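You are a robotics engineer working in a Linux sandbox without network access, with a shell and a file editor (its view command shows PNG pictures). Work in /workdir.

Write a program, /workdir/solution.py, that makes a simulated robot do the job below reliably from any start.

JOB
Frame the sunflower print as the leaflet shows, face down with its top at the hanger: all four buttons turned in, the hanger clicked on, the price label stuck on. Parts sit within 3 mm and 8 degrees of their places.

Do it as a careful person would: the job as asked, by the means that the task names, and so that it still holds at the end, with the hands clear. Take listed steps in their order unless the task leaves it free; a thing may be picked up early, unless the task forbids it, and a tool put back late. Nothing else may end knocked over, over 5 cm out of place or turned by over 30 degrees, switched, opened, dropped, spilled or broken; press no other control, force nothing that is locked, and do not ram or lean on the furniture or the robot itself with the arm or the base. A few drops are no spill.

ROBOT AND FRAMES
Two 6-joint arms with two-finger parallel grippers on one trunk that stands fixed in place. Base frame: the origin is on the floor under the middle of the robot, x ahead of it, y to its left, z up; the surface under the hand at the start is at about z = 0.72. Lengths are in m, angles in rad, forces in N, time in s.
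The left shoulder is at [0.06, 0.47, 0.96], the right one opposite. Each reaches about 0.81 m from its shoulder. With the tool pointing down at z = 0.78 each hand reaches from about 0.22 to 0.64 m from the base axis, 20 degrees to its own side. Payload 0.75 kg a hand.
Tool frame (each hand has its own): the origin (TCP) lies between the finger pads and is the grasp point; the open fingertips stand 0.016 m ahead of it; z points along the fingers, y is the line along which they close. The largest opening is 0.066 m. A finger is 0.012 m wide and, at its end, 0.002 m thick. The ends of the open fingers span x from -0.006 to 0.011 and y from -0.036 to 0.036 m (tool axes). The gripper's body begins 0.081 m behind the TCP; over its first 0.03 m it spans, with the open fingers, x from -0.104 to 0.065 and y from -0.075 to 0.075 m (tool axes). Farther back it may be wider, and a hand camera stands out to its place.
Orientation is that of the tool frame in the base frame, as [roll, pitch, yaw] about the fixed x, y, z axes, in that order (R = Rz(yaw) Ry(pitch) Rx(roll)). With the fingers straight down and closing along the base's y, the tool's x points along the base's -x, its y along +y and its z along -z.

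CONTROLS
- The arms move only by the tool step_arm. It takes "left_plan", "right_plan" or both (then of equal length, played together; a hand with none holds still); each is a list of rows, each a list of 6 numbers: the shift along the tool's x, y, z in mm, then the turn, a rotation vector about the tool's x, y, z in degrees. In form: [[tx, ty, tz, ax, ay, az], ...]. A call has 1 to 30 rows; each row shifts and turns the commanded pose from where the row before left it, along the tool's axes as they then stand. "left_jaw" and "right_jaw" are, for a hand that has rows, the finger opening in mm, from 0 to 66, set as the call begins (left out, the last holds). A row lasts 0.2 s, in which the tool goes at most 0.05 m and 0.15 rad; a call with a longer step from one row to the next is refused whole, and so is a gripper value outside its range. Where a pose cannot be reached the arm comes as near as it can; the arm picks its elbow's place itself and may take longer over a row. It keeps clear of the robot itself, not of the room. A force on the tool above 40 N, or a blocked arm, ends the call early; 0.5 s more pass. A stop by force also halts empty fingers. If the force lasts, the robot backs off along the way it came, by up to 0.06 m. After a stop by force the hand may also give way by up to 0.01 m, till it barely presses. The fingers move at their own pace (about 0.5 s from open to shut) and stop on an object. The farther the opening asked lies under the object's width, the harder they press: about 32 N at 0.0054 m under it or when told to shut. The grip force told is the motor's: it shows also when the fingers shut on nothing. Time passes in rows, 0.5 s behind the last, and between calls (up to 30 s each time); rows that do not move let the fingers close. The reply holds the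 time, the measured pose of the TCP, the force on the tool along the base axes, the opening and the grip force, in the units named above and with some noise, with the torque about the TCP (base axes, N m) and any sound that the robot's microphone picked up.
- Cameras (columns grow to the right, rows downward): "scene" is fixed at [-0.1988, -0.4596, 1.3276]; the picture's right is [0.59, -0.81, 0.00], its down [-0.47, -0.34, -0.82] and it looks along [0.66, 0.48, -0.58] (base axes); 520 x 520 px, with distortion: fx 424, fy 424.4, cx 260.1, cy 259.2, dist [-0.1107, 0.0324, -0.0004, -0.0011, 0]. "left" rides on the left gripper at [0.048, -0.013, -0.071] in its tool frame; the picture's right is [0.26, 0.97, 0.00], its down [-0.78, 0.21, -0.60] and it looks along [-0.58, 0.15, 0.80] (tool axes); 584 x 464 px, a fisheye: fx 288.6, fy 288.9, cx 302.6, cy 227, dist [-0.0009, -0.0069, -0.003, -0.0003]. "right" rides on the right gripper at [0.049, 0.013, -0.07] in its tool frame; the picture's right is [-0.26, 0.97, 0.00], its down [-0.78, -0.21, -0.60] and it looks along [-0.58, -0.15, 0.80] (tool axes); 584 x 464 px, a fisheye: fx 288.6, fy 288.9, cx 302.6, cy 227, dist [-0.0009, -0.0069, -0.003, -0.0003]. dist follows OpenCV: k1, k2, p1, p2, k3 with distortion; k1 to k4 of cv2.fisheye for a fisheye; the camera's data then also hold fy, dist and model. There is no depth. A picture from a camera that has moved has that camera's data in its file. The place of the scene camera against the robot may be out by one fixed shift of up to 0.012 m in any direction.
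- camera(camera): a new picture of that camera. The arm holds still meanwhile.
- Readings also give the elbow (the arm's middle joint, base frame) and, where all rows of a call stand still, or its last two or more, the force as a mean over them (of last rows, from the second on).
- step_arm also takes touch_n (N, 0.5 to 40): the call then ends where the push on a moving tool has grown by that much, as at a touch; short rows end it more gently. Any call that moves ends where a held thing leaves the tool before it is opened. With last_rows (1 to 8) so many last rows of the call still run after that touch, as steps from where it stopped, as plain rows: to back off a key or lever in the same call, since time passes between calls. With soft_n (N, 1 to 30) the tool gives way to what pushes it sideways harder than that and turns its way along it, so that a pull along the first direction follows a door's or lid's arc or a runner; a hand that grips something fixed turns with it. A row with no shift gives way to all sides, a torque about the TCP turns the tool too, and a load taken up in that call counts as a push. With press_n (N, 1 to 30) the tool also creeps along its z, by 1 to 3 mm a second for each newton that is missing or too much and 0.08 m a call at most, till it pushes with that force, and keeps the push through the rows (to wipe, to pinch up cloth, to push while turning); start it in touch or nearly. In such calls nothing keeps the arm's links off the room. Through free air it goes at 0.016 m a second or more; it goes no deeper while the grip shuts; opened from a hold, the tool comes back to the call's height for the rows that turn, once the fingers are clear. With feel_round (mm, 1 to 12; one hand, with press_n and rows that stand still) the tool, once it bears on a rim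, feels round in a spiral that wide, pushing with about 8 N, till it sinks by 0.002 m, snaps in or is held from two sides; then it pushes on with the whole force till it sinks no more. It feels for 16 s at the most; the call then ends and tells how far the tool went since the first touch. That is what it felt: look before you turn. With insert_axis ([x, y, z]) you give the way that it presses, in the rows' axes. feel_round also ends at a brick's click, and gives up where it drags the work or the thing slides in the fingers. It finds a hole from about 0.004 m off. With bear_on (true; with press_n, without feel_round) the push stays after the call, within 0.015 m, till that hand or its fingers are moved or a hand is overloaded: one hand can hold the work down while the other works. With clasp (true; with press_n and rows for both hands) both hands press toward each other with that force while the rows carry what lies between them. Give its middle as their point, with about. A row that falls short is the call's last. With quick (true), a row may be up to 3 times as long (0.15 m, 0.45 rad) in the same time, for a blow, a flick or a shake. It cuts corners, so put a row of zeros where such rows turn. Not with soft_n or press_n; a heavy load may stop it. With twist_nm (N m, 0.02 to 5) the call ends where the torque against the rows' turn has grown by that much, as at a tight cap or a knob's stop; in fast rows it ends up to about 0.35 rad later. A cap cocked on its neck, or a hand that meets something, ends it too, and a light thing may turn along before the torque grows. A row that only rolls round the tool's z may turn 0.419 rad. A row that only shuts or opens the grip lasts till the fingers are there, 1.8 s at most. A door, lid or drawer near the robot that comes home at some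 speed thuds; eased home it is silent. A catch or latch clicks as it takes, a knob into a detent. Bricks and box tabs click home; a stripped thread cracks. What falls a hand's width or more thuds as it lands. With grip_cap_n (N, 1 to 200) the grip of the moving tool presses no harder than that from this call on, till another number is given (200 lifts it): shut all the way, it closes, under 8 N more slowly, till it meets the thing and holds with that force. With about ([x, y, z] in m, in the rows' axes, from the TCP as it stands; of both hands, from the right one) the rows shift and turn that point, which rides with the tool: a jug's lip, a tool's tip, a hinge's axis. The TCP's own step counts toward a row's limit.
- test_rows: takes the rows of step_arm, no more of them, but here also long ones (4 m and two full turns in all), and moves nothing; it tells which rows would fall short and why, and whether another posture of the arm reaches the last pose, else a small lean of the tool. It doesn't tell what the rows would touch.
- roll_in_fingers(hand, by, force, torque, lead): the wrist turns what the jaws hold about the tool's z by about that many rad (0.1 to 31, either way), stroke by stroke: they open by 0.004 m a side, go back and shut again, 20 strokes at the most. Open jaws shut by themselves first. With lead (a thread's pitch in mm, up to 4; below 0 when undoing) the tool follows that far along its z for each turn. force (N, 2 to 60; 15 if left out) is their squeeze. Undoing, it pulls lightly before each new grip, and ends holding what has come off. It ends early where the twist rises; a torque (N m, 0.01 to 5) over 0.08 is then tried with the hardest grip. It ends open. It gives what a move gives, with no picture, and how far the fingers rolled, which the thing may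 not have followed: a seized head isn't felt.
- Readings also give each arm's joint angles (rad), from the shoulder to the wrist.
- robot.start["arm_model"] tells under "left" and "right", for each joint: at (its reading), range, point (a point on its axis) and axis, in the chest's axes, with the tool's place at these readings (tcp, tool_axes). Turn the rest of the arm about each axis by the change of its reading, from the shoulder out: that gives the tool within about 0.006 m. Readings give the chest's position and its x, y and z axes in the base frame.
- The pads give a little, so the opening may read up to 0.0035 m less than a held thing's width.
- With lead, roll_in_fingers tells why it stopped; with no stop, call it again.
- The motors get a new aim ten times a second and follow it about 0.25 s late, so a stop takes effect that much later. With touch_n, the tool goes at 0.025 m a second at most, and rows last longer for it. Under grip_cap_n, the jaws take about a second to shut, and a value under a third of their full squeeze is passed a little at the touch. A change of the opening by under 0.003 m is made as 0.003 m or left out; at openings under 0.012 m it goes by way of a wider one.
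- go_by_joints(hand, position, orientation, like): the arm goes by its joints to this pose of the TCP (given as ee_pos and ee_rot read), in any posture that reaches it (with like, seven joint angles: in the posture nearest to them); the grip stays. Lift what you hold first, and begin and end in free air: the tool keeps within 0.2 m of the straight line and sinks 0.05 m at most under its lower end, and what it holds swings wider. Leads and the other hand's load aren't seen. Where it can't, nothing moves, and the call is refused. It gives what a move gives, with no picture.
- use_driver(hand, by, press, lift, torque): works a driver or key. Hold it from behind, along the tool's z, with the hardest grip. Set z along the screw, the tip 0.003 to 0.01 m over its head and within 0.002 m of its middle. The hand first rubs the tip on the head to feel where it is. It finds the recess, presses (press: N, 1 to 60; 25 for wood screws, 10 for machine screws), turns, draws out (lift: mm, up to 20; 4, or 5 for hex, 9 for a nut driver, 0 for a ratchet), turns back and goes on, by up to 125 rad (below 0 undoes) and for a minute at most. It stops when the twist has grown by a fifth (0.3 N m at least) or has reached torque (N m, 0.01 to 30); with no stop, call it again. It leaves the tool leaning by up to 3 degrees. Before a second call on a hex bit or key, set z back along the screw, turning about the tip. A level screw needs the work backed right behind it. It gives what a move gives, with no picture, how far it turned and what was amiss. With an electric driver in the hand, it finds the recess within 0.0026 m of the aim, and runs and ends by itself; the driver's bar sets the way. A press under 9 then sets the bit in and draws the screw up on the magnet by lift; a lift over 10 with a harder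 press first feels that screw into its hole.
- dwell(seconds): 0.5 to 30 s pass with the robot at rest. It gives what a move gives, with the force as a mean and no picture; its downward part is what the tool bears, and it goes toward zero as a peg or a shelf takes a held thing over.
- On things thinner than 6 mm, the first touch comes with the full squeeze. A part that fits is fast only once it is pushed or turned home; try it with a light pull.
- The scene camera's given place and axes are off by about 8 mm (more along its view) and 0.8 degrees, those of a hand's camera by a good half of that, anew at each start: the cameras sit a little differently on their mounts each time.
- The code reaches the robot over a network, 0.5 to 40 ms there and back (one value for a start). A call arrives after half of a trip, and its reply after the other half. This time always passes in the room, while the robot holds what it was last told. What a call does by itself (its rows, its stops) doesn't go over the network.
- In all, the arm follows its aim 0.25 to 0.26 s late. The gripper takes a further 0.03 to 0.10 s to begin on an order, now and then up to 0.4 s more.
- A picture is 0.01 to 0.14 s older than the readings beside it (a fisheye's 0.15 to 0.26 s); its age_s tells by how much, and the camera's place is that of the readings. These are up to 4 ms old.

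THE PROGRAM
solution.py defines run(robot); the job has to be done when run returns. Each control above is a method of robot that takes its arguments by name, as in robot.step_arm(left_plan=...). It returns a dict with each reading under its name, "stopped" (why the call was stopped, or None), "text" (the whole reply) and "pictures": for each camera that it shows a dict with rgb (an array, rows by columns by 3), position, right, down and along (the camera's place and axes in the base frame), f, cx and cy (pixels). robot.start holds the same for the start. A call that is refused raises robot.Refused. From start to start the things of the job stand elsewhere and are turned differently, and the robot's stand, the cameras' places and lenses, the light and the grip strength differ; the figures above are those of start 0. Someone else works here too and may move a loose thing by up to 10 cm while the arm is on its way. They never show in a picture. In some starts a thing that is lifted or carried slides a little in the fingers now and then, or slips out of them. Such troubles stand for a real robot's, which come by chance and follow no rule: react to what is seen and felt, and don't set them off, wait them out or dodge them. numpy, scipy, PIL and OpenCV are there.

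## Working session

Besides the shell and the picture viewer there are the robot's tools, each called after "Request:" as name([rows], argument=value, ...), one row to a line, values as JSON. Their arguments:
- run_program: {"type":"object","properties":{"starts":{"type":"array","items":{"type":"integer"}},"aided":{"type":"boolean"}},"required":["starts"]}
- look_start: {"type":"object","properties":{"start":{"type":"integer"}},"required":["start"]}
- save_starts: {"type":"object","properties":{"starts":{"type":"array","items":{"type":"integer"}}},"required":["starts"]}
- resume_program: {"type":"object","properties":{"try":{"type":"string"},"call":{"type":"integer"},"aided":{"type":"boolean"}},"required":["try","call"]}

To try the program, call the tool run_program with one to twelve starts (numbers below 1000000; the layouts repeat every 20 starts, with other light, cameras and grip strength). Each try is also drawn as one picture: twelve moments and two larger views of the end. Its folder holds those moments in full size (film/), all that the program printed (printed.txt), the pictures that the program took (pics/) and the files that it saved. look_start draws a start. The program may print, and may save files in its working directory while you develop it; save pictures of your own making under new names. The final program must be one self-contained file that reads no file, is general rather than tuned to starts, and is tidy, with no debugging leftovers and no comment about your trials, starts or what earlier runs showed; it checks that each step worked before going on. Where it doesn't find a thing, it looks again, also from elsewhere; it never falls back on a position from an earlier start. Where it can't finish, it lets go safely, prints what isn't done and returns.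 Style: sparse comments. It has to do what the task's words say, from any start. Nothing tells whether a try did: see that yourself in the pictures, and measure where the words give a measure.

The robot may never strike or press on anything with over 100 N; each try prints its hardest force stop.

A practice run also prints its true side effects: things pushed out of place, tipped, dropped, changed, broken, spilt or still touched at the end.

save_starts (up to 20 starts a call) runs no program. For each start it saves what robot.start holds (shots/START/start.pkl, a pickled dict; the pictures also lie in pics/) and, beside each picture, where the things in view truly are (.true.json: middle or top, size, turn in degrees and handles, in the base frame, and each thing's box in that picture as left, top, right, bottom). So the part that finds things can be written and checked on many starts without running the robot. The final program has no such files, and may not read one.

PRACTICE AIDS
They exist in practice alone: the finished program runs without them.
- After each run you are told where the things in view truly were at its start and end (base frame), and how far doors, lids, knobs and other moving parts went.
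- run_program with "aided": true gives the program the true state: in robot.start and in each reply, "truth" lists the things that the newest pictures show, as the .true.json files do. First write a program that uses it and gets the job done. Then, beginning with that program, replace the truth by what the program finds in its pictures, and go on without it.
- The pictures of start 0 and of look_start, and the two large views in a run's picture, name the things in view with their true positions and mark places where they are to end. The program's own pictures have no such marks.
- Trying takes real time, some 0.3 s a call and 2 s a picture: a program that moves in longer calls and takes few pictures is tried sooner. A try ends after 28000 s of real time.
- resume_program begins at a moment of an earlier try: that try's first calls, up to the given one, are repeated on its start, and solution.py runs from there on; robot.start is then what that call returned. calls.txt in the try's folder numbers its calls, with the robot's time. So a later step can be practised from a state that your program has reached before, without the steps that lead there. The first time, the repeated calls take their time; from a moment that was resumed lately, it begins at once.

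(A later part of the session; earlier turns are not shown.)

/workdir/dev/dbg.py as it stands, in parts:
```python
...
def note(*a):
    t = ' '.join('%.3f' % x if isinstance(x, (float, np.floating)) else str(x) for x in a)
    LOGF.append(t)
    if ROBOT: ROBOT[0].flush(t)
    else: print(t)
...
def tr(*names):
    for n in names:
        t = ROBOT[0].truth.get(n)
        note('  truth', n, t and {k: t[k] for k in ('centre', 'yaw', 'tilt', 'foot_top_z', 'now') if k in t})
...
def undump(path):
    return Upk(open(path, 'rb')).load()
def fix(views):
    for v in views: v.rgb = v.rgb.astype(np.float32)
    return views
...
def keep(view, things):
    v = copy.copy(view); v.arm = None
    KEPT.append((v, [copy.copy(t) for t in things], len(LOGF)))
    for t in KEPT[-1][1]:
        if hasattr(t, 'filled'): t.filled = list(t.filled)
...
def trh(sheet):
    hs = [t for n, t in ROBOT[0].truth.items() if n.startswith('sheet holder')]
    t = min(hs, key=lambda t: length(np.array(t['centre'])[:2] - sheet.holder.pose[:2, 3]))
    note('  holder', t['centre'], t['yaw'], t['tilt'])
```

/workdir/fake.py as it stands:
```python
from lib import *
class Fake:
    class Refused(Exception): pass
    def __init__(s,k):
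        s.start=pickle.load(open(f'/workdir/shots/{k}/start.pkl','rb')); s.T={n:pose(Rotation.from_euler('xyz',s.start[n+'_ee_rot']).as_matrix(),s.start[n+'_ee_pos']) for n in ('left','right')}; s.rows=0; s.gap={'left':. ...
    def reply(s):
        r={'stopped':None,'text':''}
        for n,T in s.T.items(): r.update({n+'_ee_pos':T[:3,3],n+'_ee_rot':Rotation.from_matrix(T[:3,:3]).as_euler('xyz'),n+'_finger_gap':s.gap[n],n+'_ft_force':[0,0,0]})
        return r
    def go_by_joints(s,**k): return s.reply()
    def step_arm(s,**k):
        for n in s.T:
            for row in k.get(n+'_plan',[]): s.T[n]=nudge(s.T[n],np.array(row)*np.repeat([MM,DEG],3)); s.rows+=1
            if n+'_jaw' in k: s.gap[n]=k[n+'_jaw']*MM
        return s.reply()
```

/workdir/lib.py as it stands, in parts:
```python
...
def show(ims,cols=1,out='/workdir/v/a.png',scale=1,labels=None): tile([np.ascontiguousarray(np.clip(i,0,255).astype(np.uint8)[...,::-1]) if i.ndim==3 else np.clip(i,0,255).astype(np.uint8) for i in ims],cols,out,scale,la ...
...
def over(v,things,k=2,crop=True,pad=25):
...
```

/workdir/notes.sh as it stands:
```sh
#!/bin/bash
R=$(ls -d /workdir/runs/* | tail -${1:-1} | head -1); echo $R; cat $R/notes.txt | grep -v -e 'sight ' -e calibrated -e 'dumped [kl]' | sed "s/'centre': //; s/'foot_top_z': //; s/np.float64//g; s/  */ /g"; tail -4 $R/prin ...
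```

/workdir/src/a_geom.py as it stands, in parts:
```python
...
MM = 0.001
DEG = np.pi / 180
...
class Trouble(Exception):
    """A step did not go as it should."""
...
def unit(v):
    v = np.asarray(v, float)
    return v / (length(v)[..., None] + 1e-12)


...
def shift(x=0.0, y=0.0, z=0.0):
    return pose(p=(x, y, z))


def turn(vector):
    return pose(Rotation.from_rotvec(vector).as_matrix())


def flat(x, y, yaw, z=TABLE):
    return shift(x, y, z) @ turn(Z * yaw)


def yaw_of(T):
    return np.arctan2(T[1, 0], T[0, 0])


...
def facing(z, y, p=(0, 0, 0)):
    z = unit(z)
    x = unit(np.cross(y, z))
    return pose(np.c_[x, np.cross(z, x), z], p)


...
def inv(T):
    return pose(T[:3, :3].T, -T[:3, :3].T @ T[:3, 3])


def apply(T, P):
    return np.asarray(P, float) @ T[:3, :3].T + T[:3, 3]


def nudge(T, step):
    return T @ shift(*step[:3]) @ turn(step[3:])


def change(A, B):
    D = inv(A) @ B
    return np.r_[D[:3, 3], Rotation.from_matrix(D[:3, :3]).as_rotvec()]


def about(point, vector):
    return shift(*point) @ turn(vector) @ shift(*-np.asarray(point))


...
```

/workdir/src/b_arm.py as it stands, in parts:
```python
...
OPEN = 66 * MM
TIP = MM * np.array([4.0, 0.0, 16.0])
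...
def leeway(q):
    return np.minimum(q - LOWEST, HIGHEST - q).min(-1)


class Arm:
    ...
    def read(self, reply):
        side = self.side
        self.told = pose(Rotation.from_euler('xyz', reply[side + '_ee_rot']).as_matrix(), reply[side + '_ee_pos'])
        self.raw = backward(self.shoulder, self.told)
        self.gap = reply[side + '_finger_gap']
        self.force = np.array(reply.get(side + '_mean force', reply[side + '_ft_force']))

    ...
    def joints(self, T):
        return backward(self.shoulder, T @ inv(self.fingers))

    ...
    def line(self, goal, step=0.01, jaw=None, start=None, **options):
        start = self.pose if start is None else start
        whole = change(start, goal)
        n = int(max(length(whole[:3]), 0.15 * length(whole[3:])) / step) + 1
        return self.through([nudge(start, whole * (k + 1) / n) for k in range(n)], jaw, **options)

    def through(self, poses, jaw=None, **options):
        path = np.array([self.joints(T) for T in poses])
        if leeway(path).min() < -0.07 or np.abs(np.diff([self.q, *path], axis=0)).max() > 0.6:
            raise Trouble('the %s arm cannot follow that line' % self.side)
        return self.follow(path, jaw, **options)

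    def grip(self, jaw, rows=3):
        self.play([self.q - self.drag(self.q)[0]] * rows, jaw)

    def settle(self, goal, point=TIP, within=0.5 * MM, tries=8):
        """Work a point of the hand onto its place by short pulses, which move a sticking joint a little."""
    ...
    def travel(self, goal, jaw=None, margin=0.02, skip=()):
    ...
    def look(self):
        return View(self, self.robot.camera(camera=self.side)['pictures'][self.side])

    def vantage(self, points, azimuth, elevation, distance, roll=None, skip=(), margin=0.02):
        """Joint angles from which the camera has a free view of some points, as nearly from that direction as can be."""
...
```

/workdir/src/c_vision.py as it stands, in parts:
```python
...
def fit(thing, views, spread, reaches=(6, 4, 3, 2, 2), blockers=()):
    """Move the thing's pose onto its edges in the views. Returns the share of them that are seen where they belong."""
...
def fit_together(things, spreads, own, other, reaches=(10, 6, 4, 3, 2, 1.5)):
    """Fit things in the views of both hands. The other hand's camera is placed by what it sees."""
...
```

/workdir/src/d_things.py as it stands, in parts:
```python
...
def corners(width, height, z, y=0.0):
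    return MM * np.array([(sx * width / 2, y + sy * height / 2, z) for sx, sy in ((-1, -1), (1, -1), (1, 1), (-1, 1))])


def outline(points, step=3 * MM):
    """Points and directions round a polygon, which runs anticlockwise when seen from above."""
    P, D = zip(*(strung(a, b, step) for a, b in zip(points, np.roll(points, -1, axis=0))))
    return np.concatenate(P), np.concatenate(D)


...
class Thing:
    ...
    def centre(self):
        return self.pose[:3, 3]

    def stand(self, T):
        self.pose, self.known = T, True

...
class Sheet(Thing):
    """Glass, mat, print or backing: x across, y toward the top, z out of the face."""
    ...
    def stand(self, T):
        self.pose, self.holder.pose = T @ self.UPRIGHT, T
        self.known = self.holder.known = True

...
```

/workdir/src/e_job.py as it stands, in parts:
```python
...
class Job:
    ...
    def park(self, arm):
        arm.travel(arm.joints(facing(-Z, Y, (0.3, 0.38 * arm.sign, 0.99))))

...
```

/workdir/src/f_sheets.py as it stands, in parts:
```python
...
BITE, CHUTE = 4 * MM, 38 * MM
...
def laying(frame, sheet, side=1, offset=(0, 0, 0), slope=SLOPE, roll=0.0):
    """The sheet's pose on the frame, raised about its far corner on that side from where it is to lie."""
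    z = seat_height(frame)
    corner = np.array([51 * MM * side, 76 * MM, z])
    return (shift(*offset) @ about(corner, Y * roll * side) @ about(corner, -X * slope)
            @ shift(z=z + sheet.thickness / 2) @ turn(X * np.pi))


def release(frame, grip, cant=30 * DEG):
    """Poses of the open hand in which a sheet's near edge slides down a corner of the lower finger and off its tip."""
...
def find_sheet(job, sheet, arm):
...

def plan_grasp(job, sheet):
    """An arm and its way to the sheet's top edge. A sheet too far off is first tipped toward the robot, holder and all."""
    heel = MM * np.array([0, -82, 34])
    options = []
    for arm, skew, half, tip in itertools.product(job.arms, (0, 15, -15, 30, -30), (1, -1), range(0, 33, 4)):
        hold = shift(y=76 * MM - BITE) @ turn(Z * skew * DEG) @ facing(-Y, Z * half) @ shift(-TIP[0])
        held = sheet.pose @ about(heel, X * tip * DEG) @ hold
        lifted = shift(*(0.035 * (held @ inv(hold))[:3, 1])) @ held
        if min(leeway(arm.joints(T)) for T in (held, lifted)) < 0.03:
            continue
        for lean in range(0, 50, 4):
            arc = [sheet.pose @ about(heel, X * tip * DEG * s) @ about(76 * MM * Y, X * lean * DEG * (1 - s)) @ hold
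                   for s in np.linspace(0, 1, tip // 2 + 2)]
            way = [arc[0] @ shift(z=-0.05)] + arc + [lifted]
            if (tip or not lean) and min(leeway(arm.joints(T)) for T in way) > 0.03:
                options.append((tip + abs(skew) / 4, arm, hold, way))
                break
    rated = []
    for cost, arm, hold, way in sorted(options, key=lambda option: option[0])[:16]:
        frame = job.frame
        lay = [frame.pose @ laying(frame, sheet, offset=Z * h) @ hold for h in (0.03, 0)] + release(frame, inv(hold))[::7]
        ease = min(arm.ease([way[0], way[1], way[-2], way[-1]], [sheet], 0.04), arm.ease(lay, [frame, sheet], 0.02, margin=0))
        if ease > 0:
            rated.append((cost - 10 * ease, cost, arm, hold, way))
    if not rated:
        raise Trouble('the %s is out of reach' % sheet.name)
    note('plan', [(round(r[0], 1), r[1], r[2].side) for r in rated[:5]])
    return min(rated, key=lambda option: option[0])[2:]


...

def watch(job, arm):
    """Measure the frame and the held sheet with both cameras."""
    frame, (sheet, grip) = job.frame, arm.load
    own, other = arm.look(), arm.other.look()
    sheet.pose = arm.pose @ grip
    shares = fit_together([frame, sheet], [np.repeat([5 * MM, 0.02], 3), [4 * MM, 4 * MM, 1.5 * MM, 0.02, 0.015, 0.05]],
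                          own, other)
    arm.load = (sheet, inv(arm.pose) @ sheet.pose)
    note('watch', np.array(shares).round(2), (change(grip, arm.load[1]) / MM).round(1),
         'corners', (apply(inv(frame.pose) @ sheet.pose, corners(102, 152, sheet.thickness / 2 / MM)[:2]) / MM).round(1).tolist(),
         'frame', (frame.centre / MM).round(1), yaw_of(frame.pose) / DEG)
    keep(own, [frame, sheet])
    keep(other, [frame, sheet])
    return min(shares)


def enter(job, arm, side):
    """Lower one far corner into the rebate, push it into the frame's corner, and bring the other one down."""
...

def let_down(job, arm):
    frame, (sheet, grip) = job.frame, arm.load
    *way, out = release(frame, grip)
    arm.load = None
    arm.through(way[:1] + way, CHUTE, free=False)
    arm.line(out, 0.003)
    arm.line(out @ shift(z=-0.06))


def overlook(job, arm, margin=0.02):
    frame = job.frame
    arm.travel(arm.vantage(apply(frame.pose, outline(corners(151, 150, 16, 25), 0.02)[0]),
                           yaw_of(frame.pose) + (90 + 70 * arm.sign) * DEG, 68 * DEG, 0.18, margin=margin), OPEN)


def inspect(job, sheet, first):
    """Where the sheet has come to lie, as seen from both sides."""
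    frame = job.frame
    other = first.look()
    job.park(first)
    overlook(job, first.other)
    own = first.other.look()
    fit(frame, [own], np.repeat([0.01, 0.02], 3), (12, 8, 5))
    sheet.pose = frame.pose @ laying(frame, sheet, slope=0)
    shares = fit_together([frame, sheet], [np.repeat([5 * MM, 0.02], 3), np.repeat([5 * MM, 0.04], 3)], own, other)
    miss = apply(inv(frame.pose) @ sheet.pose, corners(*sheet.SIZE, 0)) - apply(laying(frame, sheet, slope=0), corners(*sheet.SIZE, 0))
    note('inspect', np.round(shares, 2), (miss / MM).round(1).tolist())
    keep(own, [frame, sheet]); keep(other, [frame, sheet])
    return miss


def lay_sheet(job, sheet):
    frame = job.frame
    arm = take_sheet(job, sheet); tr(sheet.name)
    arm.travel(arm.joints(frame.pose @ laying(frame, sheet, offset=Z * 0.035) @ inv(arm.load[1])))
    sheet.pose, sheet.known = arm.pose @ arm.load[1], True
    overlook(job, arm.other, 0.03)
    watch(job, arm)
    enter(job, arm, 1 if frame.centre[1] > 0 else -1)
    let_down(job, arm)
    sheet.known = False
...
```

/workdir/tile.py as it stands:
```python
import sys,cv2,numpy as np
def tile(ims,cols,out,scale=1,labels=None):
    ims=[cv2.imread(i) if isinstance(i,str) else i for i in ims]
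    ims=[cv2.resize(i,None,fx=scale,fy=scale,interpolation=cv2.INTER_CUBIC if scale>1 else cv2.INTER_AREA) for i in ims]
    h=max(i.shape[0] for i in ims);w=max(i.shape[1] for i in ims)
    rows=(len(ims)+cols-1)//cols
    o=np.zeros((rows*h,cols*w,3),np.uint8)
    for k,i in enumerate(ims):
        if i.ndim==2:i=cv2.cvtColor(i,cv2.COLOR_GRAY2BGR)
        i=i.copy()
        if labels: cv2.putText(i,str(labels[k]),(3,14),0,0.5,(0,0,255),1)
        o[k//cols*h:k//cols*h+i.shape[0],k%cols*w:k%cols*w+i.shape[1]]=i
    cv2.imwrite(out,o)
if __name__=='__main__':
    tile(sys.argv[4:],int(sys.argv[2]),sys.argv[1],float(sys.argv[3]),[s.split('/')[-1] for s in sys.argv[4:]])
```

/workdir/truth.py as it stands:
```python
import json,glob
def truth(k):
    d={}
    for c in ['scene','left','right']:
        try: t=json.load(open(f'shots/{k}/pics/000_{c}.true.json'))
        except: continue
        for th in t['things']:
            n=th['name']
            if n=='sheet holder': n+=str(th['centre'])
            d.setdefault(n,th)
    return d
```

Request:
resume_program(try="022_start14", call=56, aided=true)

```text
start 14: the program ran to its end; ended at 169 s after 14 calls; force stops 0; side effects: framing backing is still touched; picture: runs/023_start14/film.png
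truly, at the start (base frame, m): picture frame middle [0.465, 0.079, 0.728], turned -122.0 degrees; glass pane middle [0.513, 0.316, 0.802], turned -81.0 degrees; window mat middle [0.535, -0.262, 0.802], turned -93.0 degrees; sunflower print middle [0.685, 0.36, 0.802], turned -79.0 degrees; backing board middle [0.715, -0.259, 0.802], turned -103.0 degrees; price label middle [0.349, -0.265, 0.795], turned -121.0 degrees; picture hanger middle [0.334, 0.241, 0.725], turned 89.0 degrees; top turn button middle [0.365, 0.08, 0.741], turned to 0.0 degrees (shut 0.0, open 90.0); right turn button middle [0.431, 0.029, 0.741], turned to 0.0 degrees (shut 0.0, open 90.0); left turn button middle [0.499, 0.13, 0.741], turned to 0.0 degrees (shut 0.0, open 90.0); bottom turn button middle [0.548, 0.051, 0.741], turned to 0.0 degrees (shut 0.0, open 90.0); hanger block middle [0.39, 0.34, 0.729], turned -90.0 degrees; sheet holder middle [0.515, 0.316, 0.731], turned -81.0 degrees
truly, at the end (base frame, m): picture frame middle [0.405, 0.002, 0.728], turned -90.0 degrees; glass pane middle [0.513, 0.316, 0.802], turned -81.0 degrees; window mat middle [0.535, -0.262, 0.802], turned -93.0 degrees; sunflower print middle [0.685, 0.36, 0.802], turned -79.0 degrees; backing board middle [0.672, -0.251, 0.868], turned -104.0 degrees; price label middle [0.349, -0.265, 0.795], turned -121.0 degrees; picture hanger middle [0.334, 0.241, 0.725], turned 89.0 degrees; sheet holder middle [0.7, -0.246, 0.765], turned -96.0 degrees; sheet holder middle [0.533, -0.262, 0.731], turned -93.0 degrees; hanger block middle [0.39, 0.34, 0.729], turned -90.0 degrees; label feeder middle [0.388, -0.288, 0.757], turned -121.0 degrees; framing leaflet middle [0.744, 0.054, 0.853], turned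 -86.0 degrees; sheet holder middle [0.515, 0.316, 0.731], turned -81.0 degrees; right turn button middle [0.403, -0.059, 0.741], turned to 0.0 degrees (shut 0.0, open 90.0); bottom turn button middle [0.491, 0.022, 0.741], turned to 0.0 degrees (shut 0.0, open 90.0); left turn button middle [0.407, 0.063, 0.741], turned to 0.0 degrees (shut 0.0, open 90.0)
truly, parts that move: top turn button turns from 0 (shut) to 90 (open) degrees: 0 at the start, 0 to 0 on the way, 0 at the end; right turn button turns from 0 (shut) to 90 (open) degrees: 0 at the start, 0 to 0 on the way, 0 at the end; left turn button turns from 0 (shut) to 90 (open) degrees: 0 at the start, 0 to 0 on the way, 0 at the end; bottom turn button turns from 0 (shut) to 90 (open) degrees: 0 at the start, 0 to 0 on the way, 0 at the end
```

```bash
cd /workdir && ./notes.sh | cut -c1-200 | tail -n +2 | paste - - - | cut -c1-260
```

```text
[58 158s] h 20 [10.5 1.8 0.6]	[58 158s] [0.707, -0.258, 0.744] -103.000 13 [0.72, 0.767]	[58 158s] truth backing board {[0.686, -0.253, 0.825], 'yaw': -104.0, 'tilt': 75, [0.751, 0.898]}
[60 160s] h 30 [-8.4 -4.1 -4.8]	[60 160s] [0.704, -0.257, 0.748] -102.000 15 [0.72, 0.776]	[60 160s] truth backing board {[0.683, -0.253, 0.833], 'yaw': -104.0, 'tilt': 75, [0.759, 0.908]}
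[62 161s] h 38 [ 0.7 -0.2 -2.6]	[62 161s] [0.703, -0.255, 0.753] -101.000 18 [0.72, 0.785]	[62 161s] truth backing board {[0.681, -0.253, 0.842], 'yaw': -104.0, 'tilt': 75, [0.768, 0.916]}
[64 163s] h 46 [-5.3 -3.2 -3.3]	[64 163s] [0.701, -0.253, 0.756] -100.000 21 [0.72, 0.792]	[64 163s] truth backing board {[0.678, -0.253, 0.849], 'yaw': -104.0, 'tilt': 75, [0.775, 0.923]}
[66 165s] h 54 [18.3 6.6 1.4]	[66 165s] [0.701, -0.25, 0.759] -99.000 24 [0.72, 0.797]	[66 165s] truth backing board {[0.677, -0.251, 0.854], 'yaw': -104.0, 'tilt': 75, [0.78, 0.928]}
[68 167s] h 62 [-11.1 -4.2 -5.5]	[68 167s] [0.702, -0.247, 0.765] -98.000 31 [0.72, 0.811]	[68 167s] truth backing board {[0.675, -0.251, 0.868], 'yaw': -104.0, 'tilt': 75, [0.794, 0.942]}
[70 168s] h 70 [-0.7 0.1 -4.2]	[70 168s] [0.7, -0.246, 0.765] -96.000 31 [0.72, 0.811]	[70 168s] truth backing board {[0.672, -0.251, 0.868], 'yaw': -104.0, 'tilt': 75, [0.794, 0.942]}
```

```bash
cd /workdir && cat t12.py; cat > t13.py <<'EOF'
from fake import *
from truth import truth
for k in range(20):
    t=truth(k); job=Job(Fake(k)); out=[]
    for sheet,n in zip(job.sheets,['glass pane','window mat','sunflower print','backing board']):
        if n not in t: out.append('?'); continue
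        c=t[n]['centre']; T=flat(c[0],c[1],t[n]['yaw']*DEG); sheet.stand(T)
        arm=job.left if c[1]>0 else job.right
        d=unit((arm.shoulder-sheet.centre)[:2])
        def need(rots,tilt,skews):
            for drag in range(0,160,5):
                for rot,skew,half in itertools.product(rots,skews,(1,-1)):
                    hold = shift(y=76 * MM - BITE) @ turn(Z * skew * DEG) @ facing(-Y, Z * half) @ shift(-TIP[0])
                    S=shift(*(d*drag*MM))@T@turn(Z*rot*DEG)@turn(X*tilt*DEG)@Sheet.UPRIGHT
                    if min(leeway(arm.joints(shift(z=h)@S@hold)) for h in (0,.025))>0.02: return drag
        out.append('%s (%.2f %.2f %4d) %3s %3s %3s %3s'%(n[:1],c[0],c[1],t[n]['yaw'],need([0],0,(0,15,-15,30,-30)),need([0],4,(0,15,-15,30,-30)),need([0,20,-20],4,(0,15,-15,30,-30)),need([0,20,-20],4,(0,30,-30,45,-45))))
    print(k,' | '.join(out[2:]), '   near', out[0][2:18],out[1][2:18])
EOF
python t13.py
```

```text
from lib import *
from fake import Fake
from truth import truth
import sys
for k in range(20):
    job=Job(Fake(k)); T=truth(k); job.unseen.known=False
    job.frame.stand(flat(.42,0,-90*DEG))
    for a in job.arms: a.raw=a.joints(facing(-Z, Y, (0.3, 0.38 * a.sign, 0.99)))
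    for s in job.sheets:
        if s.name in T: s.stand(flat(*T[s.name]['centre'][:2],T[s.name]['yaw']*DEG))
    out=[]
    note=lambda *a:None
    import lib; lib.note=note
    for s in job.sheets:
        if not s.known: out.append('?'); continue
        try:
            t0=time.time(); arm,hold,way=plan_grasp(job,s)
            tip=np.degrees(length(change(s.pose@hold,way[-2])[3:])); lean=np.degrees(length(change(s.pose@hold,way[1])[3:]))
            out.append('%s skew%3.0f h%2.0f tip%2.0f lean%2.0f'%(arm.side[0],np.degrees(np.arcsin(hold[0,2])),hold[2,1],tip,lean))
        except Trouble as e: out.append('FAIL')
        s.known=False
    print(k,' | '.join(out),'%.1f'%(time.time()-t0))
0 s (0.64 0.32  -94)   0   0   0   0 | b (0.59 -0.30  -93)   0   0   0   0    near (0.44 0.30  -77) (0.49 -0.24  -73
1 s (0.52 0.42  -87)   0   0   0   0 | b (0.53 -0.32  -94)   0   0   0   0    near (0.39 0.35  -73) (0.44 -0.27  -90
2 s (0.57 0.31  -60)   0   0   0   0 | b (0.59 -0.29  -85)   0   0   0   0    near (0.44 0.34  -82) (0.50 -0.31  -88
3 s (0.61 0.33  -85)   0   0   0   0 | b (0.60 -0.27  -89)   0   0   0   0    near (0.46 0.32  -76) (0.48 -0.33  -99
4 s (0.59 0.33 -126)   0   0   0   0 | b (0.66 -0.33  -83)  25   0   0   0    near (0.43 0.32  -71) (0.54 -0.28  -61
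5 s (0.55 0.34  -95)   0   0   0   0 | b (0.60 -0.37 -108)   0   0   0   0    near (0.43 0.32 -102) (0.49 -0.33  -90
6 s (0.58 0.31  -83)   0   0   0   0 | b (0.53 -0.30  -91)   0   0   0   0    near (0.37 0.34  -79) (0.44 -0.31  -93
7 s (0.63 0.32 -107)  10   0   0   0 | b (0.73 -0.31  -99)  70  50  20   0    near (0.50 0.30  -83) (0.52 -0.33 -114
8 s (0.64 0.24 -101)  30   5   0   0 | b (0.58 -0.28  -87)   0   0   0   0    near (0.45 0.32  -80) (0.46 -0.27  -90
9 s (0.58 0.41  -66)   0   0   0   0 | b (0.63 -0.14 -102)  10   0   0   0    near (0.44 0.33 -109) (0.58 -0.29  -83
10 s (0.62 0.32  -86)   0   0   0   0 | b (0.62 -0.33  -67)   0   0   0   0    near (0.45 0.34 -117) (0.49 -0.36  -77
11 s (0.56 0.32  -90)   0   0   0   0 | b (0.65 -0.29  -70)  35  15   0   0    near (0.47 0.33  -76) (0.54 -0.27 -103
12 s (0.59 0.36  -74)   0   0   0   0 | b (0.67 -0.20  -65)  85  60  30  20    near (0.43 0.39  -81) (0.54 -0.26 -101
13 s (0.59 0.41  -66)   0   0   0   0 | b (0.68 -0.27  -79)  60  40   5   0    near (0.46 0.33  -95) (0.52 -0.26 -108
14 s (0.69 0.36  -79)  20   0   0   0 | b (0.71 -0.26 -103)  55  35  10   0    near (0.51 0.32  -81) (0.54 -0.26  -93
15 s (0.57 0.34  -86)   0   0   0   0 | b (0.68 -0.17  -59) 100  75  40  30    near (0.47 0.36  -91) (0.55 -0.29  -70
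16 s (0.58 0.36  -87)   0   0   0   0 | b (0.61 -0.28  -55)   0   0   0   0    near (0.47 0.30  -79) (0.48 -0.31  -97
17 s (0.56 0.31  -87)   0   0   0   0 | b (0.66 -0.25 -117)   0   0   0   0    near (0.45 0.35 -121) (0.44 -0.32  -61
18 s (0.54 0.34  -98)   0   0   0   0 | b (0.61 -0.34  -85)   0   0   0   0    near (0.42 0.30  -90) (0.50 -0.30 -102
19 s (0.56 0.37 -102)   0   0   0   0 | b (0.67 -0.32 -128)   0   0   0   0    near (0.44 0.35 -107) (0.54 -0.31  -99
```

```bash
cd /workdir && cat > t14.py <<'EOF'
from lib import *
import sys
ims=[]
for run in ('021_start2','021_start14','021_start7'):
    K=undump('runs/%s/kept.pkl'%run); fix([k[0] for k in K])
    notes=open('runs/%s/notes.txt'%run).read().split('\n')
    for i,(v,things,n) in enumerate(K[:-1]):
        if 'inspect' in notes[n-1] and K[i+1][2]==n:
            own,other=v,K[i+1][0]; frame,sheet=things
            res=[]
            for W in ((0.8,0.3,-0.5),(0.5,0.5,-0.4),(0.33,0.33,0.33)):
                sheet.contrast=W
                sheet.pose = frame.pose @ laying(frame, sheet, slope=0)
                shares = fit_together([frame, sheet], [np.repeat([5 * MM, 0.02], 3), np.repeat([5 * MM, 0.04], 3)], own, other)
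                miss = apply(inv(frame.pose) @ sheet.pose, corners(*sheet.SIZE, 0)) - apply(laying(frame, sheet, slope=0), corners(*sheet.SIZE, 0))
                print(run,sheet.name[:6],W,np.round(shares,2),'xy',(miss.mean(0)[:2]/MM).round(1),'z',(miss[:,2]/MM).round(1))
                if W[0]==0.8 and sheet.name[0]=='g': ims+=[over(own,[frame,sheet],2),over(other,[frame,sheet],2)]
            print('   ',notes[n][-110:])
show(ims[:4],2)
EOF
python t14.py
```

```text
021_start2 glass  (0.8, 0.3, -0.5) [0.97 0.99] xy [ 0.3 -0.1] z [1.  0.4 0.3 0.9]
021_start2 glass  (0.5, 0.5, -0.4) [0.97 0.99] xy [ 0.3 -0.1] z [1.  0.4 0.3 0.9]
021_start2 glass  (0.33, 0.33, 0.33) [0.97 0.99] xy [ 0.4 -0.2] z [1.1 0.3 0.1 0.9]
    9s]   truth glass pane {'centre': [0.41, 0.007, 0.726], 'yaw': -91.0, 'tilt': 0, 'foot_top_z': [0.725, 0.727]}
021_start2 window (0.8, 0.3, -0.5) [0.99 0.86] xy [0.3 0. ] z [1.6 1.3 1.1 1.4]
021_start2 window (0.5, 0.5, -0.4) [0.99 0.86] xy [0.3 0. ] z [1.6 1.3 1.1 1.4]
021_start2 window (0.33, 0.33, 0.33) [0.99 0.87] xy [0.3 0. ] z [1.5 1.3 1.1 1.3]
    4s]   truth window mat {'centre': [0.414, 0.005, 0.729], 'yaw': -91.0, 'tilt': 0, 'foot_top_z': [0.727, 0.73]}
021_start2 sunflo (0.8, 0.3, -0.5) [0.87 0.94] xy [-0.1 -1.3] z [0.6 0.5 7.  7.1]
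021_start2 sunflo (0.5, 0.5, -0.4) [0.87 0.94] xy [-0.1 -1.3] z [0.5 0.4 6.9 7.1]
021_start2 sunflo (0.33, 0.33, 0.33) [0.87 0.92] xy [-0.  -1.3] z [0.5 0.4 6.9 7. ]
     truth sunflower print {'centre': [0.418, 0.002, 0.734], 'yaw': -91.0, 'tilt': 2, 'foot_top_z': [0.73, 0.738]}
021_start2 backin (0.8, 0.3, -0.5) [0.91 0.94] xy [-0.2 -0.2] z [ 0.3 -0.1  6.2  6.7]
021_start2 backin (0.5, 0.5, -0.4) [0.91 0.94] xy [-0.2 -0.3] z [ 0.2 -0.2  6.2  6.7]
021_start2 backin (0.33, 0.33, 0.33) [0.91 0.92] xy [-0.2 -0.3] z [ 0.  -0.5  6.2  6.7]
    ]   truth backing board {'centre': [0.426, 0.0, 0.736], 'yaw': -91.0, 'tilt': 2, 'foot_top_z': [0.732, 0.741]}
021_start14 glass  (0.8, 0.3, -0.5) [0.97 0.99] xy [ 0.5 -0.2] z [1.  1.  0.9 0.9]
021_start14 glass  (0.5, 0.5, -0.4) [0.97 0.99] xy [ 0.5 -0.2] z [1.  1.  0.9 0.9]
021_start14 glass  (0.33, 0.33, 0.33) [0.97 0.99] xy [ 0.5 -0.2] z [1.  0.9 0.8 0.9]
    07s]   truth glass pane {'centre': [0.413, 0.0, 0.726], 'yaw': -92.0, 'tilt': 0, 'foot_top_z': [0.725, 0.727]}
021_start14 window (0.8, 0.3, -0.5) [0.99 0.85] xy [ 0.4 -0.1] z [1.  1.6 1.5 1. ]
021_start14 window (0.5, 0.5, -0.4) [0.99 0.85] xy [ 0.4 -0.1] z [1.  1.6 1.5 1. ]
021_start14 window (0.33, 0.33, 0.33) [0.99 0.86] xy [ 0.4 -0.1] z [1.1 1.5 1.5 1. ]
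    4s]   truth window mat {'centre': [0.418, 0.004, 0.729], 'yaw': -91.0, 'tilt': 0, 'foot_top_z': [0.727, 0.73]}
021_start14 sunflo (0.8, 0.3, -0.5) [0.87 0.99] xy [-0.1 -1.3] z [0.4 1.1 7.4 6.6]
021_start14 sunflo (0.5, 0.5, -0.4) [0.87 0.98] xy [-0.1 -1.3] z [0.4 1.1 7.4 6.7]
021_start14 sunflo (0.33, 0.33, 0.33) [0.87 0.97] xy [-0.1 -1.3] z [0.4 1.  7.3 6.7]
    truth sunflower print {'centre': [0.423, -0.001, 0.734], 'yaw': -92.0, 'tilt': 2, 'foot_top_z': [0.73, 0.738]}
021_start14 backin (0.8, 0.3, -0.5) [0.84 0.47] xy [ 0.2 -0.9] z [ 8.8 -1.3  3.6 13.7]
021_start14 backin (0.5, 0.5, -0.4) [0.85 0.48] xy [ 0.2 -0.9] z [ 8.7 -1.3  3.6 13.7]
021_start14 backin (0.33, 0.33, 0.33) [0.85 0.5 ] xy [ 0.2 -0.9] z [ 8.5 -1.3  3.7 13.4]
      truth backing board {'centre': [0.429, 0.011, 0.739], 'yaw': -97.0, 'tilt': 2, 'foot_top_z': [0.735, 0.743]}
021_start7 glass  (0.8, 0.3, -0.5) [0.98 1.  ] xy [ 1.  -0.2] z [0.7 0.5 0.5 0.6]
021_start7 glass  (0.5, 0.5, -0.4) [0.98 1.  ] xy [ 1.  -0.2] z [0.7 0.5 0.4 0.6]
021_start7 glass  (0.33, 0.33, 0.33) [0.98 1.  ] xy [ 1.  -0.2] z [0.6 0.4 0.4 0.6]
    s]   truth glass pane {'centre': [0.417, 0.007, 0.726], 'yaw': -90.0, 'tilt': 0, 'foot_top_z': [0.725, 0.727]}
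021_start7 window (0.8, 0.3, -0.5) [0.97 0.85] xy [ 0.3 -0.1] z [1.1 1.7 1.6 1. ]
021_start7 window (0.5, 0.5, -0.4) [0.97 0.85] xy [ 0.3 -0.1] z [1.1 1.7 1.6 1. ]
021_start7 window (0.33, 0.33, 0.33) [0.97 0.87] xy [ 0.3 -0.1] z [1.1 1.6 1.6 1. ]
    93s]   truth window mat {'centre': [0.42, 0.006, 0.729], 'yaw': -90.0, 'tilt': 0, 'foot_top_z': [0.727, 0.73]}
```

View /workdir/v/a.png

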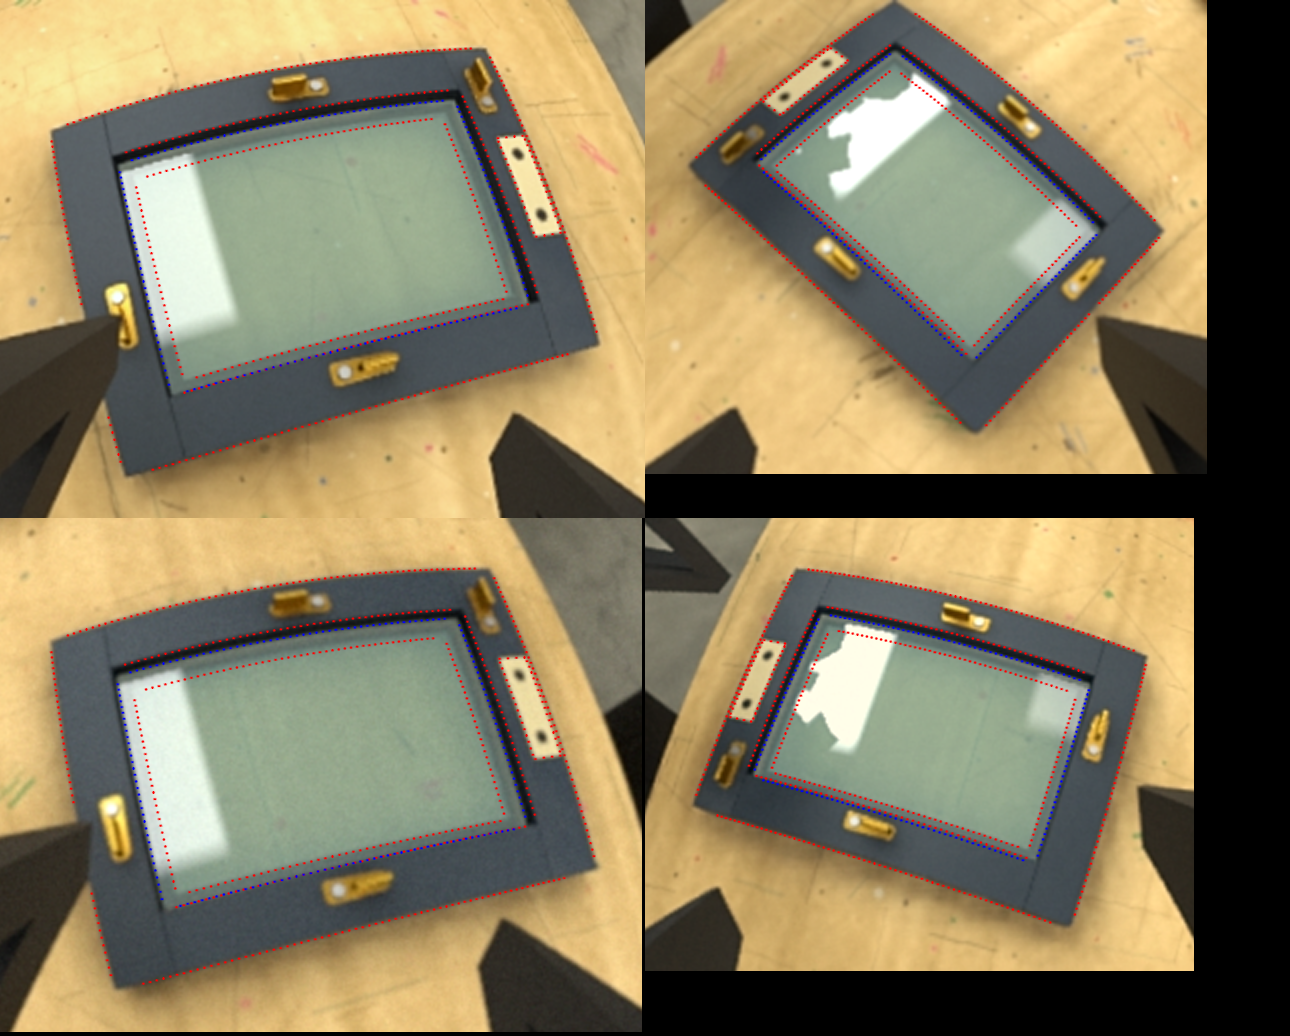

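```bash
cd /workdir && python - <<'EOF'
s=open('src/f_sheets.py').read()
a=s.index('def plan_grasp'); b=s.index('def watch')
s=s[:a]+'''def drawn_near(sheet, arm, tip, drag=0.0, twist=0.0):
    """The sheet's pose with its holder tipped toward the robot, slid toward the arm and turned."""
    way = unit((arm.shoulder - sheet.centre) * (1, 1, 0))
    return (shift(*way * drag * MM) @ sheet.pose @ turn(Y * twist * DEG) @ about(MM * np.array([0, -82, 34]), X * tip * DEG))


def plan_grasp(job, sheet):
    """An arm and its way to the sheet's top edge. A sheet that is too far off is tipped into reach and stood up nearer."""
    stands = sorted(((max(tip - 3, 0) * 3 + tip / 2 + drag / 4 + abs(twist) / 3, (tip, drag, twist)) for tip, drag, twist in
                     itertools.product((0, 3, 6, 10, 15), (0, 12, 24, 34), (0, 10, -10, 20, -20))))
    leans = [(tip, lean) for tip in range(0, 34, 3) for lean in range(0, 2 * tip + 1, 3)]
    options = []
    for arm, skew, half in itertools.product(job.arms, (0, 15, -15, 30, -30, 40, -40), (1, -1)):
        hold = shift(y=76 * MM - BITE) @ turn(Z * skew * DEG) @ facing(-Y, Z * half) @ shift(-TIP[0])

        def reached(poses):
            return all(leeway(arm.joints(T)) > 0.02 for T in poses)

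        def tipping(tip, lean):
            arc = [drawn_near(sheet, arm, tip * s) @ about(76 * MM * Y, X * lean * DEG * (1 - s)) @ hold
                   for s in np.linspace(0, 1, tip // 2 + 1)]
            return [arc[0] @ shift(z=-0.05)] + arc

        def lifting(stand):
            return [drawn_near(sheet, arm, *stand) @ shift(y=h) @ hold for h in (0, 0.04)]

        cost, stand = next((option for option in stands if reached(lifting(option[1]))), (None, None))
        tip, lean = next((option for option in leans if stand and reached(tipping(*option))), (None, None))
        if tip is None:
            continue
        slide = [drawn_near(sheet, arm, *step) @ hold for step in np.linspace((tip, 0, 0), stand, 12)]
        way = tipping(tip, lean), slide if (tip, 0, 0) != stand else [], lifting(stand)[1]
        lay = [job.frame.pose @ laying(job.frame, sheet, offset=Z * h) @ hold for h in (0.03, 0)]
        ease = min(arm.ease([*way[0][:2], slide[0], slide[-1], way[2]], [sheet], 0.04),
                   arm.ease(lay + release(job.frame, inv(hold))[::7], [job.frame, sheet], 0.02, margin=0))
        if ease > 0:
            options.append((cost + tip / 3 + abs(skew) / 4 - 10 * ease, arm, hold, way, (skew, half, tip, lean, stand)))
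    if not options:
        raise Trouble('the %s is out of reach' % sheet.name)
    best = min(options, key=lambda option: option[0])
    note('plan', best[1].side, best[4])
    return best[1:4]


def take_sheet(job, sheet):
    find_sheet(job, sheet, job.left if sheet.centre[1] > 0 else job.right)
    arm, hold, ((above, *arc), slide, lifted) = plan_grasp(job, sheet)
    arm.travel(arm.joints(above), 0.04, 0.012)
    note('above', arm.settle(above, within=1.5 * MM) / MM)
    arm.line(arc[0])
    if len(arc) > 1:
        arm.through(arc[:1] * 2 + arc, 0.016)
    note('at', arm.settle(arc[-1], within=1.5 * MM, tries=4) / MM)
    arm.grip(0)
    note('gap', arm.gap / MM, change(arc[-1], arm.pose) / MM)
    if slide:
        arm.through(slide, free=False)
        keep(arm.look(), [sheet]); trh(sheet); tr(sheet.name)
    arm.line(lifted, 0.005, free=False)
    arm.load = (sheet, inv(hold))
    sheet.known = False
    keep(arm.look(), [sheet]); trh(sheet)
    return arm


'''+s[b:]
a=s.index('def let_down'); 
s=s[:a]+'''def let_down(job, arm):
    frame, (sheet, grip) = job.frame, arm.load
    *way, out = release(frame, grip)
    arm.load = None
    arm.grip(CHUTE)
    arm.through(way, free=False)
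    arm.line(out, 0.003)
    arm.line(out @ shift(z=-0.06))


def overlook(job, arm, margin=0.02):
    frame = job.frame
    arm.travel(arm.vantage(apply(frame.pose, outline(corners(151, 150, 16, 25), 0.02)[0]),
                           yaw_of(frame.pose) + (90 + 70 * arm.sign) * DEG, 68 * DEG, 0.18, margin=margin), OPEN)


def inspect(job, sheet, arm, other):
    """How high the sheet's highest corner lies over its seat, from this arm's view and an earlier one."""
    frame = job.frame
    overlook(job, arm)
    own = arm.look()
    fit(frame, [own], np.repeat([0.01, 0.02], 3), (12, 8, 5))
    seat = laying(frame, sheet, slope=0)
    sheet.pose = frame.pose @ seat
    shares = fit_together([frame, sheet], [np.repeat([5 * MM, 0.02], 3), np.repeat([5 * MM, 0.04], 3)], own, other)
    miss = apply(inv(frame.pose) @ sheet.pose, corners(*sheet.SIZE, 0)) - apply(seat, corners(*sheet.SIZE, 0))
    note('inspect', np.round(shares, 2), 'xy', (miss.mean(0)[:2] / MM).round(1), 'z', (miss[:, 2] / MM).round(1), 'frame', (frame.centre / MM).round(1))
    keep(own, [frame, sheet]); keep(other, [frame, sheet]); tr(sheet.name, 'picture frame')
    return miss[:, 2].max()


def coax(job, sheet, arm, depth):
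    """Stroke a sheet that rests on a rail toward the rebate with both fingertips."""
    frame = job.frame
    lying = inv(frame.pose) @ sheet.pose @ turn(X * np.pi)
    miss = lying[:3, 3] * (1, 1, 0)
    way = unit(lying[:3, 2] * (0.102, 0.152, 0) - miss)
    axis = np.eye(3)[np.abs(way).argmax()] * np.sign(way)
    spot = -axis * (0.042, 0.066, 0) + Z * sheet.thickness / 2
    options = []
    for half, lean in itertools.product((1, -1), (0, 20, -20)):
        touch = lying @ shift(*spot) @ turn(X * lean * DEG * abs(axis[1])) @ facing(-Z, np.cross(Z, axis) * half) @ shift(*-TIP)
        home = shift(*-miss) @ about(lying[:3, 3], -Z * yaw_of(lying)) @ touch
        poses = [frame.pose @ shift(*way * ahead + Z * up) @ T for T, ahead, up in
                 ((touch, -0.005, 0.04), (touch, -0.005, 0.004), (touch, 0.005, -depth / 2), (home, 0.014, -depth), (home, 0.014, 0.04))]
        options.append((arm.ease(poses, [frame], 0.05, margin=0) - abs(lean) / 200, poses))
    above, start, *stroke, away = max(options, key=lambda option: option[0])[1]
    arm.travel(arm.joints(above), 0.05)
    arm.line(start, 0.006)
    note('coax', way, arm.settle(start, within=MM) / MM)
    arm.through([nudge(a, change(a, b) * s) for a, b in zip([start] + stroke, stroke) for s in np.linspace(0.2, 1, 5)], free=False)
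    note('stroked', apply(inv(frame.pose) @ arm.pose, TIP) / MM, apply(inv(frame.pose) @ stroke[-1], TIP) / MM)
    arm.line(away)


def lay_sheet(job, sheet):
    frame = job.frame
    arm = take_sheet(job, sheet); tr(sheet.name)
    arm.travel(arm.joints(frame.pose @ laying(frame, sheet, offset=Z * 0.035) @ inv(arm.load[1])))
    sheet.pose, sheet.known = arm.pose @ arm.load[1], True
    overlook(job, arm.other, 0.03)
    watch(job, arm)
    enter(job, arm, 1 if frame.centre[1] > 0 else -1)
    let_down(job, arm)
    sheet.known, sheet.contrast = False, (0.5, 0.5, -0.4)
    for depth in (3, 4, 5, 6):
        other = arm.other.look()
        job.park(arm.other)
        if inspect(job, sheet, arm, other) < 3 * MM:
            break
        coax(job, sheet, arm, depth * MM)
        job.park(arm)
        overlook(job, arm.other)
    frame.filled.append(sheet)
'''
open('src/f_sheets.py','w').write(s)
EOF
cat > t12.py <<'EOF'
from lib import *
from fake import Fake
from truth import truth
import sys, lib
for k in range(20):
    job=Job(Fake(k)); T=truth(k); job.unseen.known=False
    job.frame.stand(flat(.42,0,-90*DEG))
    for a in job.arms: a.raw=a.joints(facing(-Z, Y, (0.3, 0.38 * a.sign, 0.99)))
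    for s in job.sheets:
        if s.name in T: s.stand(flat(*T[s.name]['centre'][:2],T[s.name]['yaw']*DEG))
    out=[]
    lib.note=lambda *a:out.append(a[1][0]+str(a[2]).replace(' ',''))
    for s in job.sheets:
        if not s.known: out.append('?'); continue
        try:
            t0=time.time(); arm,hold,way=plan_grasp(job,s)
            if way[1]: out[-1]+=' %.2f'%min(leeway(arm.joints(T)) for T in way[1])
        except Trouble as e: out.append('FAIL')
        s.known=False
    print(k,' | '.join(out),'%.1f'%(time.time()-t0))
EOF
python t12.py
```

```text
0 l(0,-1,0,0,(0,0,0)) | r(0,-1,0,0,(0,0,0)) | l(0,-1,3,6,(3,0,0)) | r(0,-1,0,0,(0,0,0)) 0.3
1 l(0,-1,0,0,(0,0,0)) | r(0,-1,0,0,(0,0,0)) | l(0,-1,0,0,(0,0,0)) | r(0,-1,0,0,(0,0,0)) 0.3
2 l(0,-1,0,0,(0,0,0)) | r(0,-1,0,0,(0,0,0)) | l(0,-1,0,0,(0,0,0)) | r(0,-1,0,0,(0,0,0)) 0.3
3 l(0,-1,0,0,(0,0,0)) | r(0,-1,0,0,(0,0,0)) | l(0,-1,0,0,(0,0,0)) | r(0,-1,0,0,(0,0,0)) 0.3
4 l(0,-1,0,0,(0,0,0)) | r(0,-1,0,0,(0,0,0)) | l(0,-1,0,0,(0,0,0)) | r(0,-1,6,9,(3,12,0)) 0.16 0.6
5 l(0,-1,0,0,(0,0,0)) | r(0,-1,0,0,(0,0,0)) | l(0,-1,0,0,(0,0,0)) | r(0,-1,0,0,(0,0,0)) 0.5
6 l(0,-1,0,0,(0,0,0)) | r(0,-1,0,0,(0,0,0)) | l(0,-1,0,0,(0,0,0)) | r(0,-1,0,0,(0,0,0)) 0.3
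7 l(0,-1,0,0,(0,0,0)) | r(0,-1,0,0,(0,0,0)) | l(0,-1,3,6,(3,0,0)) | r(-15,-1,15,27,(10,34,0)) 0.13 0.9
8 l(0,-1,0,0,(0,0,0)) | r(0,-1,0,0,(0,0,0)) | l(15,-1,6,12,(3,24,0)) 0.17 | r(0,-1,0,0,(0,0,0)) 0.3
9 l(0,-1,0,0,(0,0,0)) | r(0,-1,0,0,(0,0,0)) | l(0,-1,0,0,(0,0,0)) | r(-15,-1,9,15,(3,34,0)) 0.14 0.6
10 l(0,-1,0,0,(0,0,0)) | r(0,-1,0,0,(0,0,0)) | l(0,-1,3,3,(0,0,0)) 0.19 | r(0,1,0,0,(0,0,0)) 0.3
11 l(0,-1,0,0,(0,0,0)) | r(0,-1,0,0,(0,0,0)) | l(0,-1,0,0,(0,0,0)) | r(0,1,6,12,(3,24,0)) 0.13 0.3
12 l(0,-1,0,0,(0,0,0)) | r(0,-1,0,0,(0,0,0)) | l(0,-1,0,0,(0,0,0)) | r(-15,-1,15,27,(6,34,-20)) 0.15 0.6
13 l(0,-1,0,0,(0,0,0)) | r(0,-1,0,0,(0,0,0)) | l(0,-1,0,0,(0,0,0)) | r(-15,-1,12,18,(3,34,-20)) 0.20 0.8
14 l(0,-1,0,0,(0,0,0)) | r(0,-1,0,0,(0,0,0)) | l(15,-1,6,9,(3,24,0)) 0.14 | r(-15,-1,15,27,(10,24,0)) 0.15 0.7
15 l(0,-1,0,0,(0,0,0)) | r(0,-1,0,0,(0,0,0)) | l(0,-1,0,0,(0,0,0)) | r(-15,1,18,33,(10,34,-20)) 0.12 0.9
16 l(0,-1,0,0,(0,0,0)) | r(0,-1,0,0,(0,0,0)) | l(0,-1,0,0,(0,0,0)) | r(0,1,3,3,(3,0,0)) 0.3
17 l(0,-1,0,0,(0,0,0)) | r(0,-1,0,0,(0,0,0)) | l(0,-1,0,0,(0,0,0)) | r(-15,-1,3,6,(3,12,0)) 0.09 0.6
18 l(0,-1,0,0,(0,0,0)) | r(0,-1,0,0,(0,0,0)) | l(0,-1,0,0,(0,0,0)) | r(0,-1,0,0,(0,0,0)) 0.3
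19 l(0,-1,0,0,(0,0,0)) | r(0,-1,0,0,(0,0,0)) | l(0,-1,0,0,(0,0,0)) | r(-15,-1,0,0,(3,0,0)) 0.13 1.1
```

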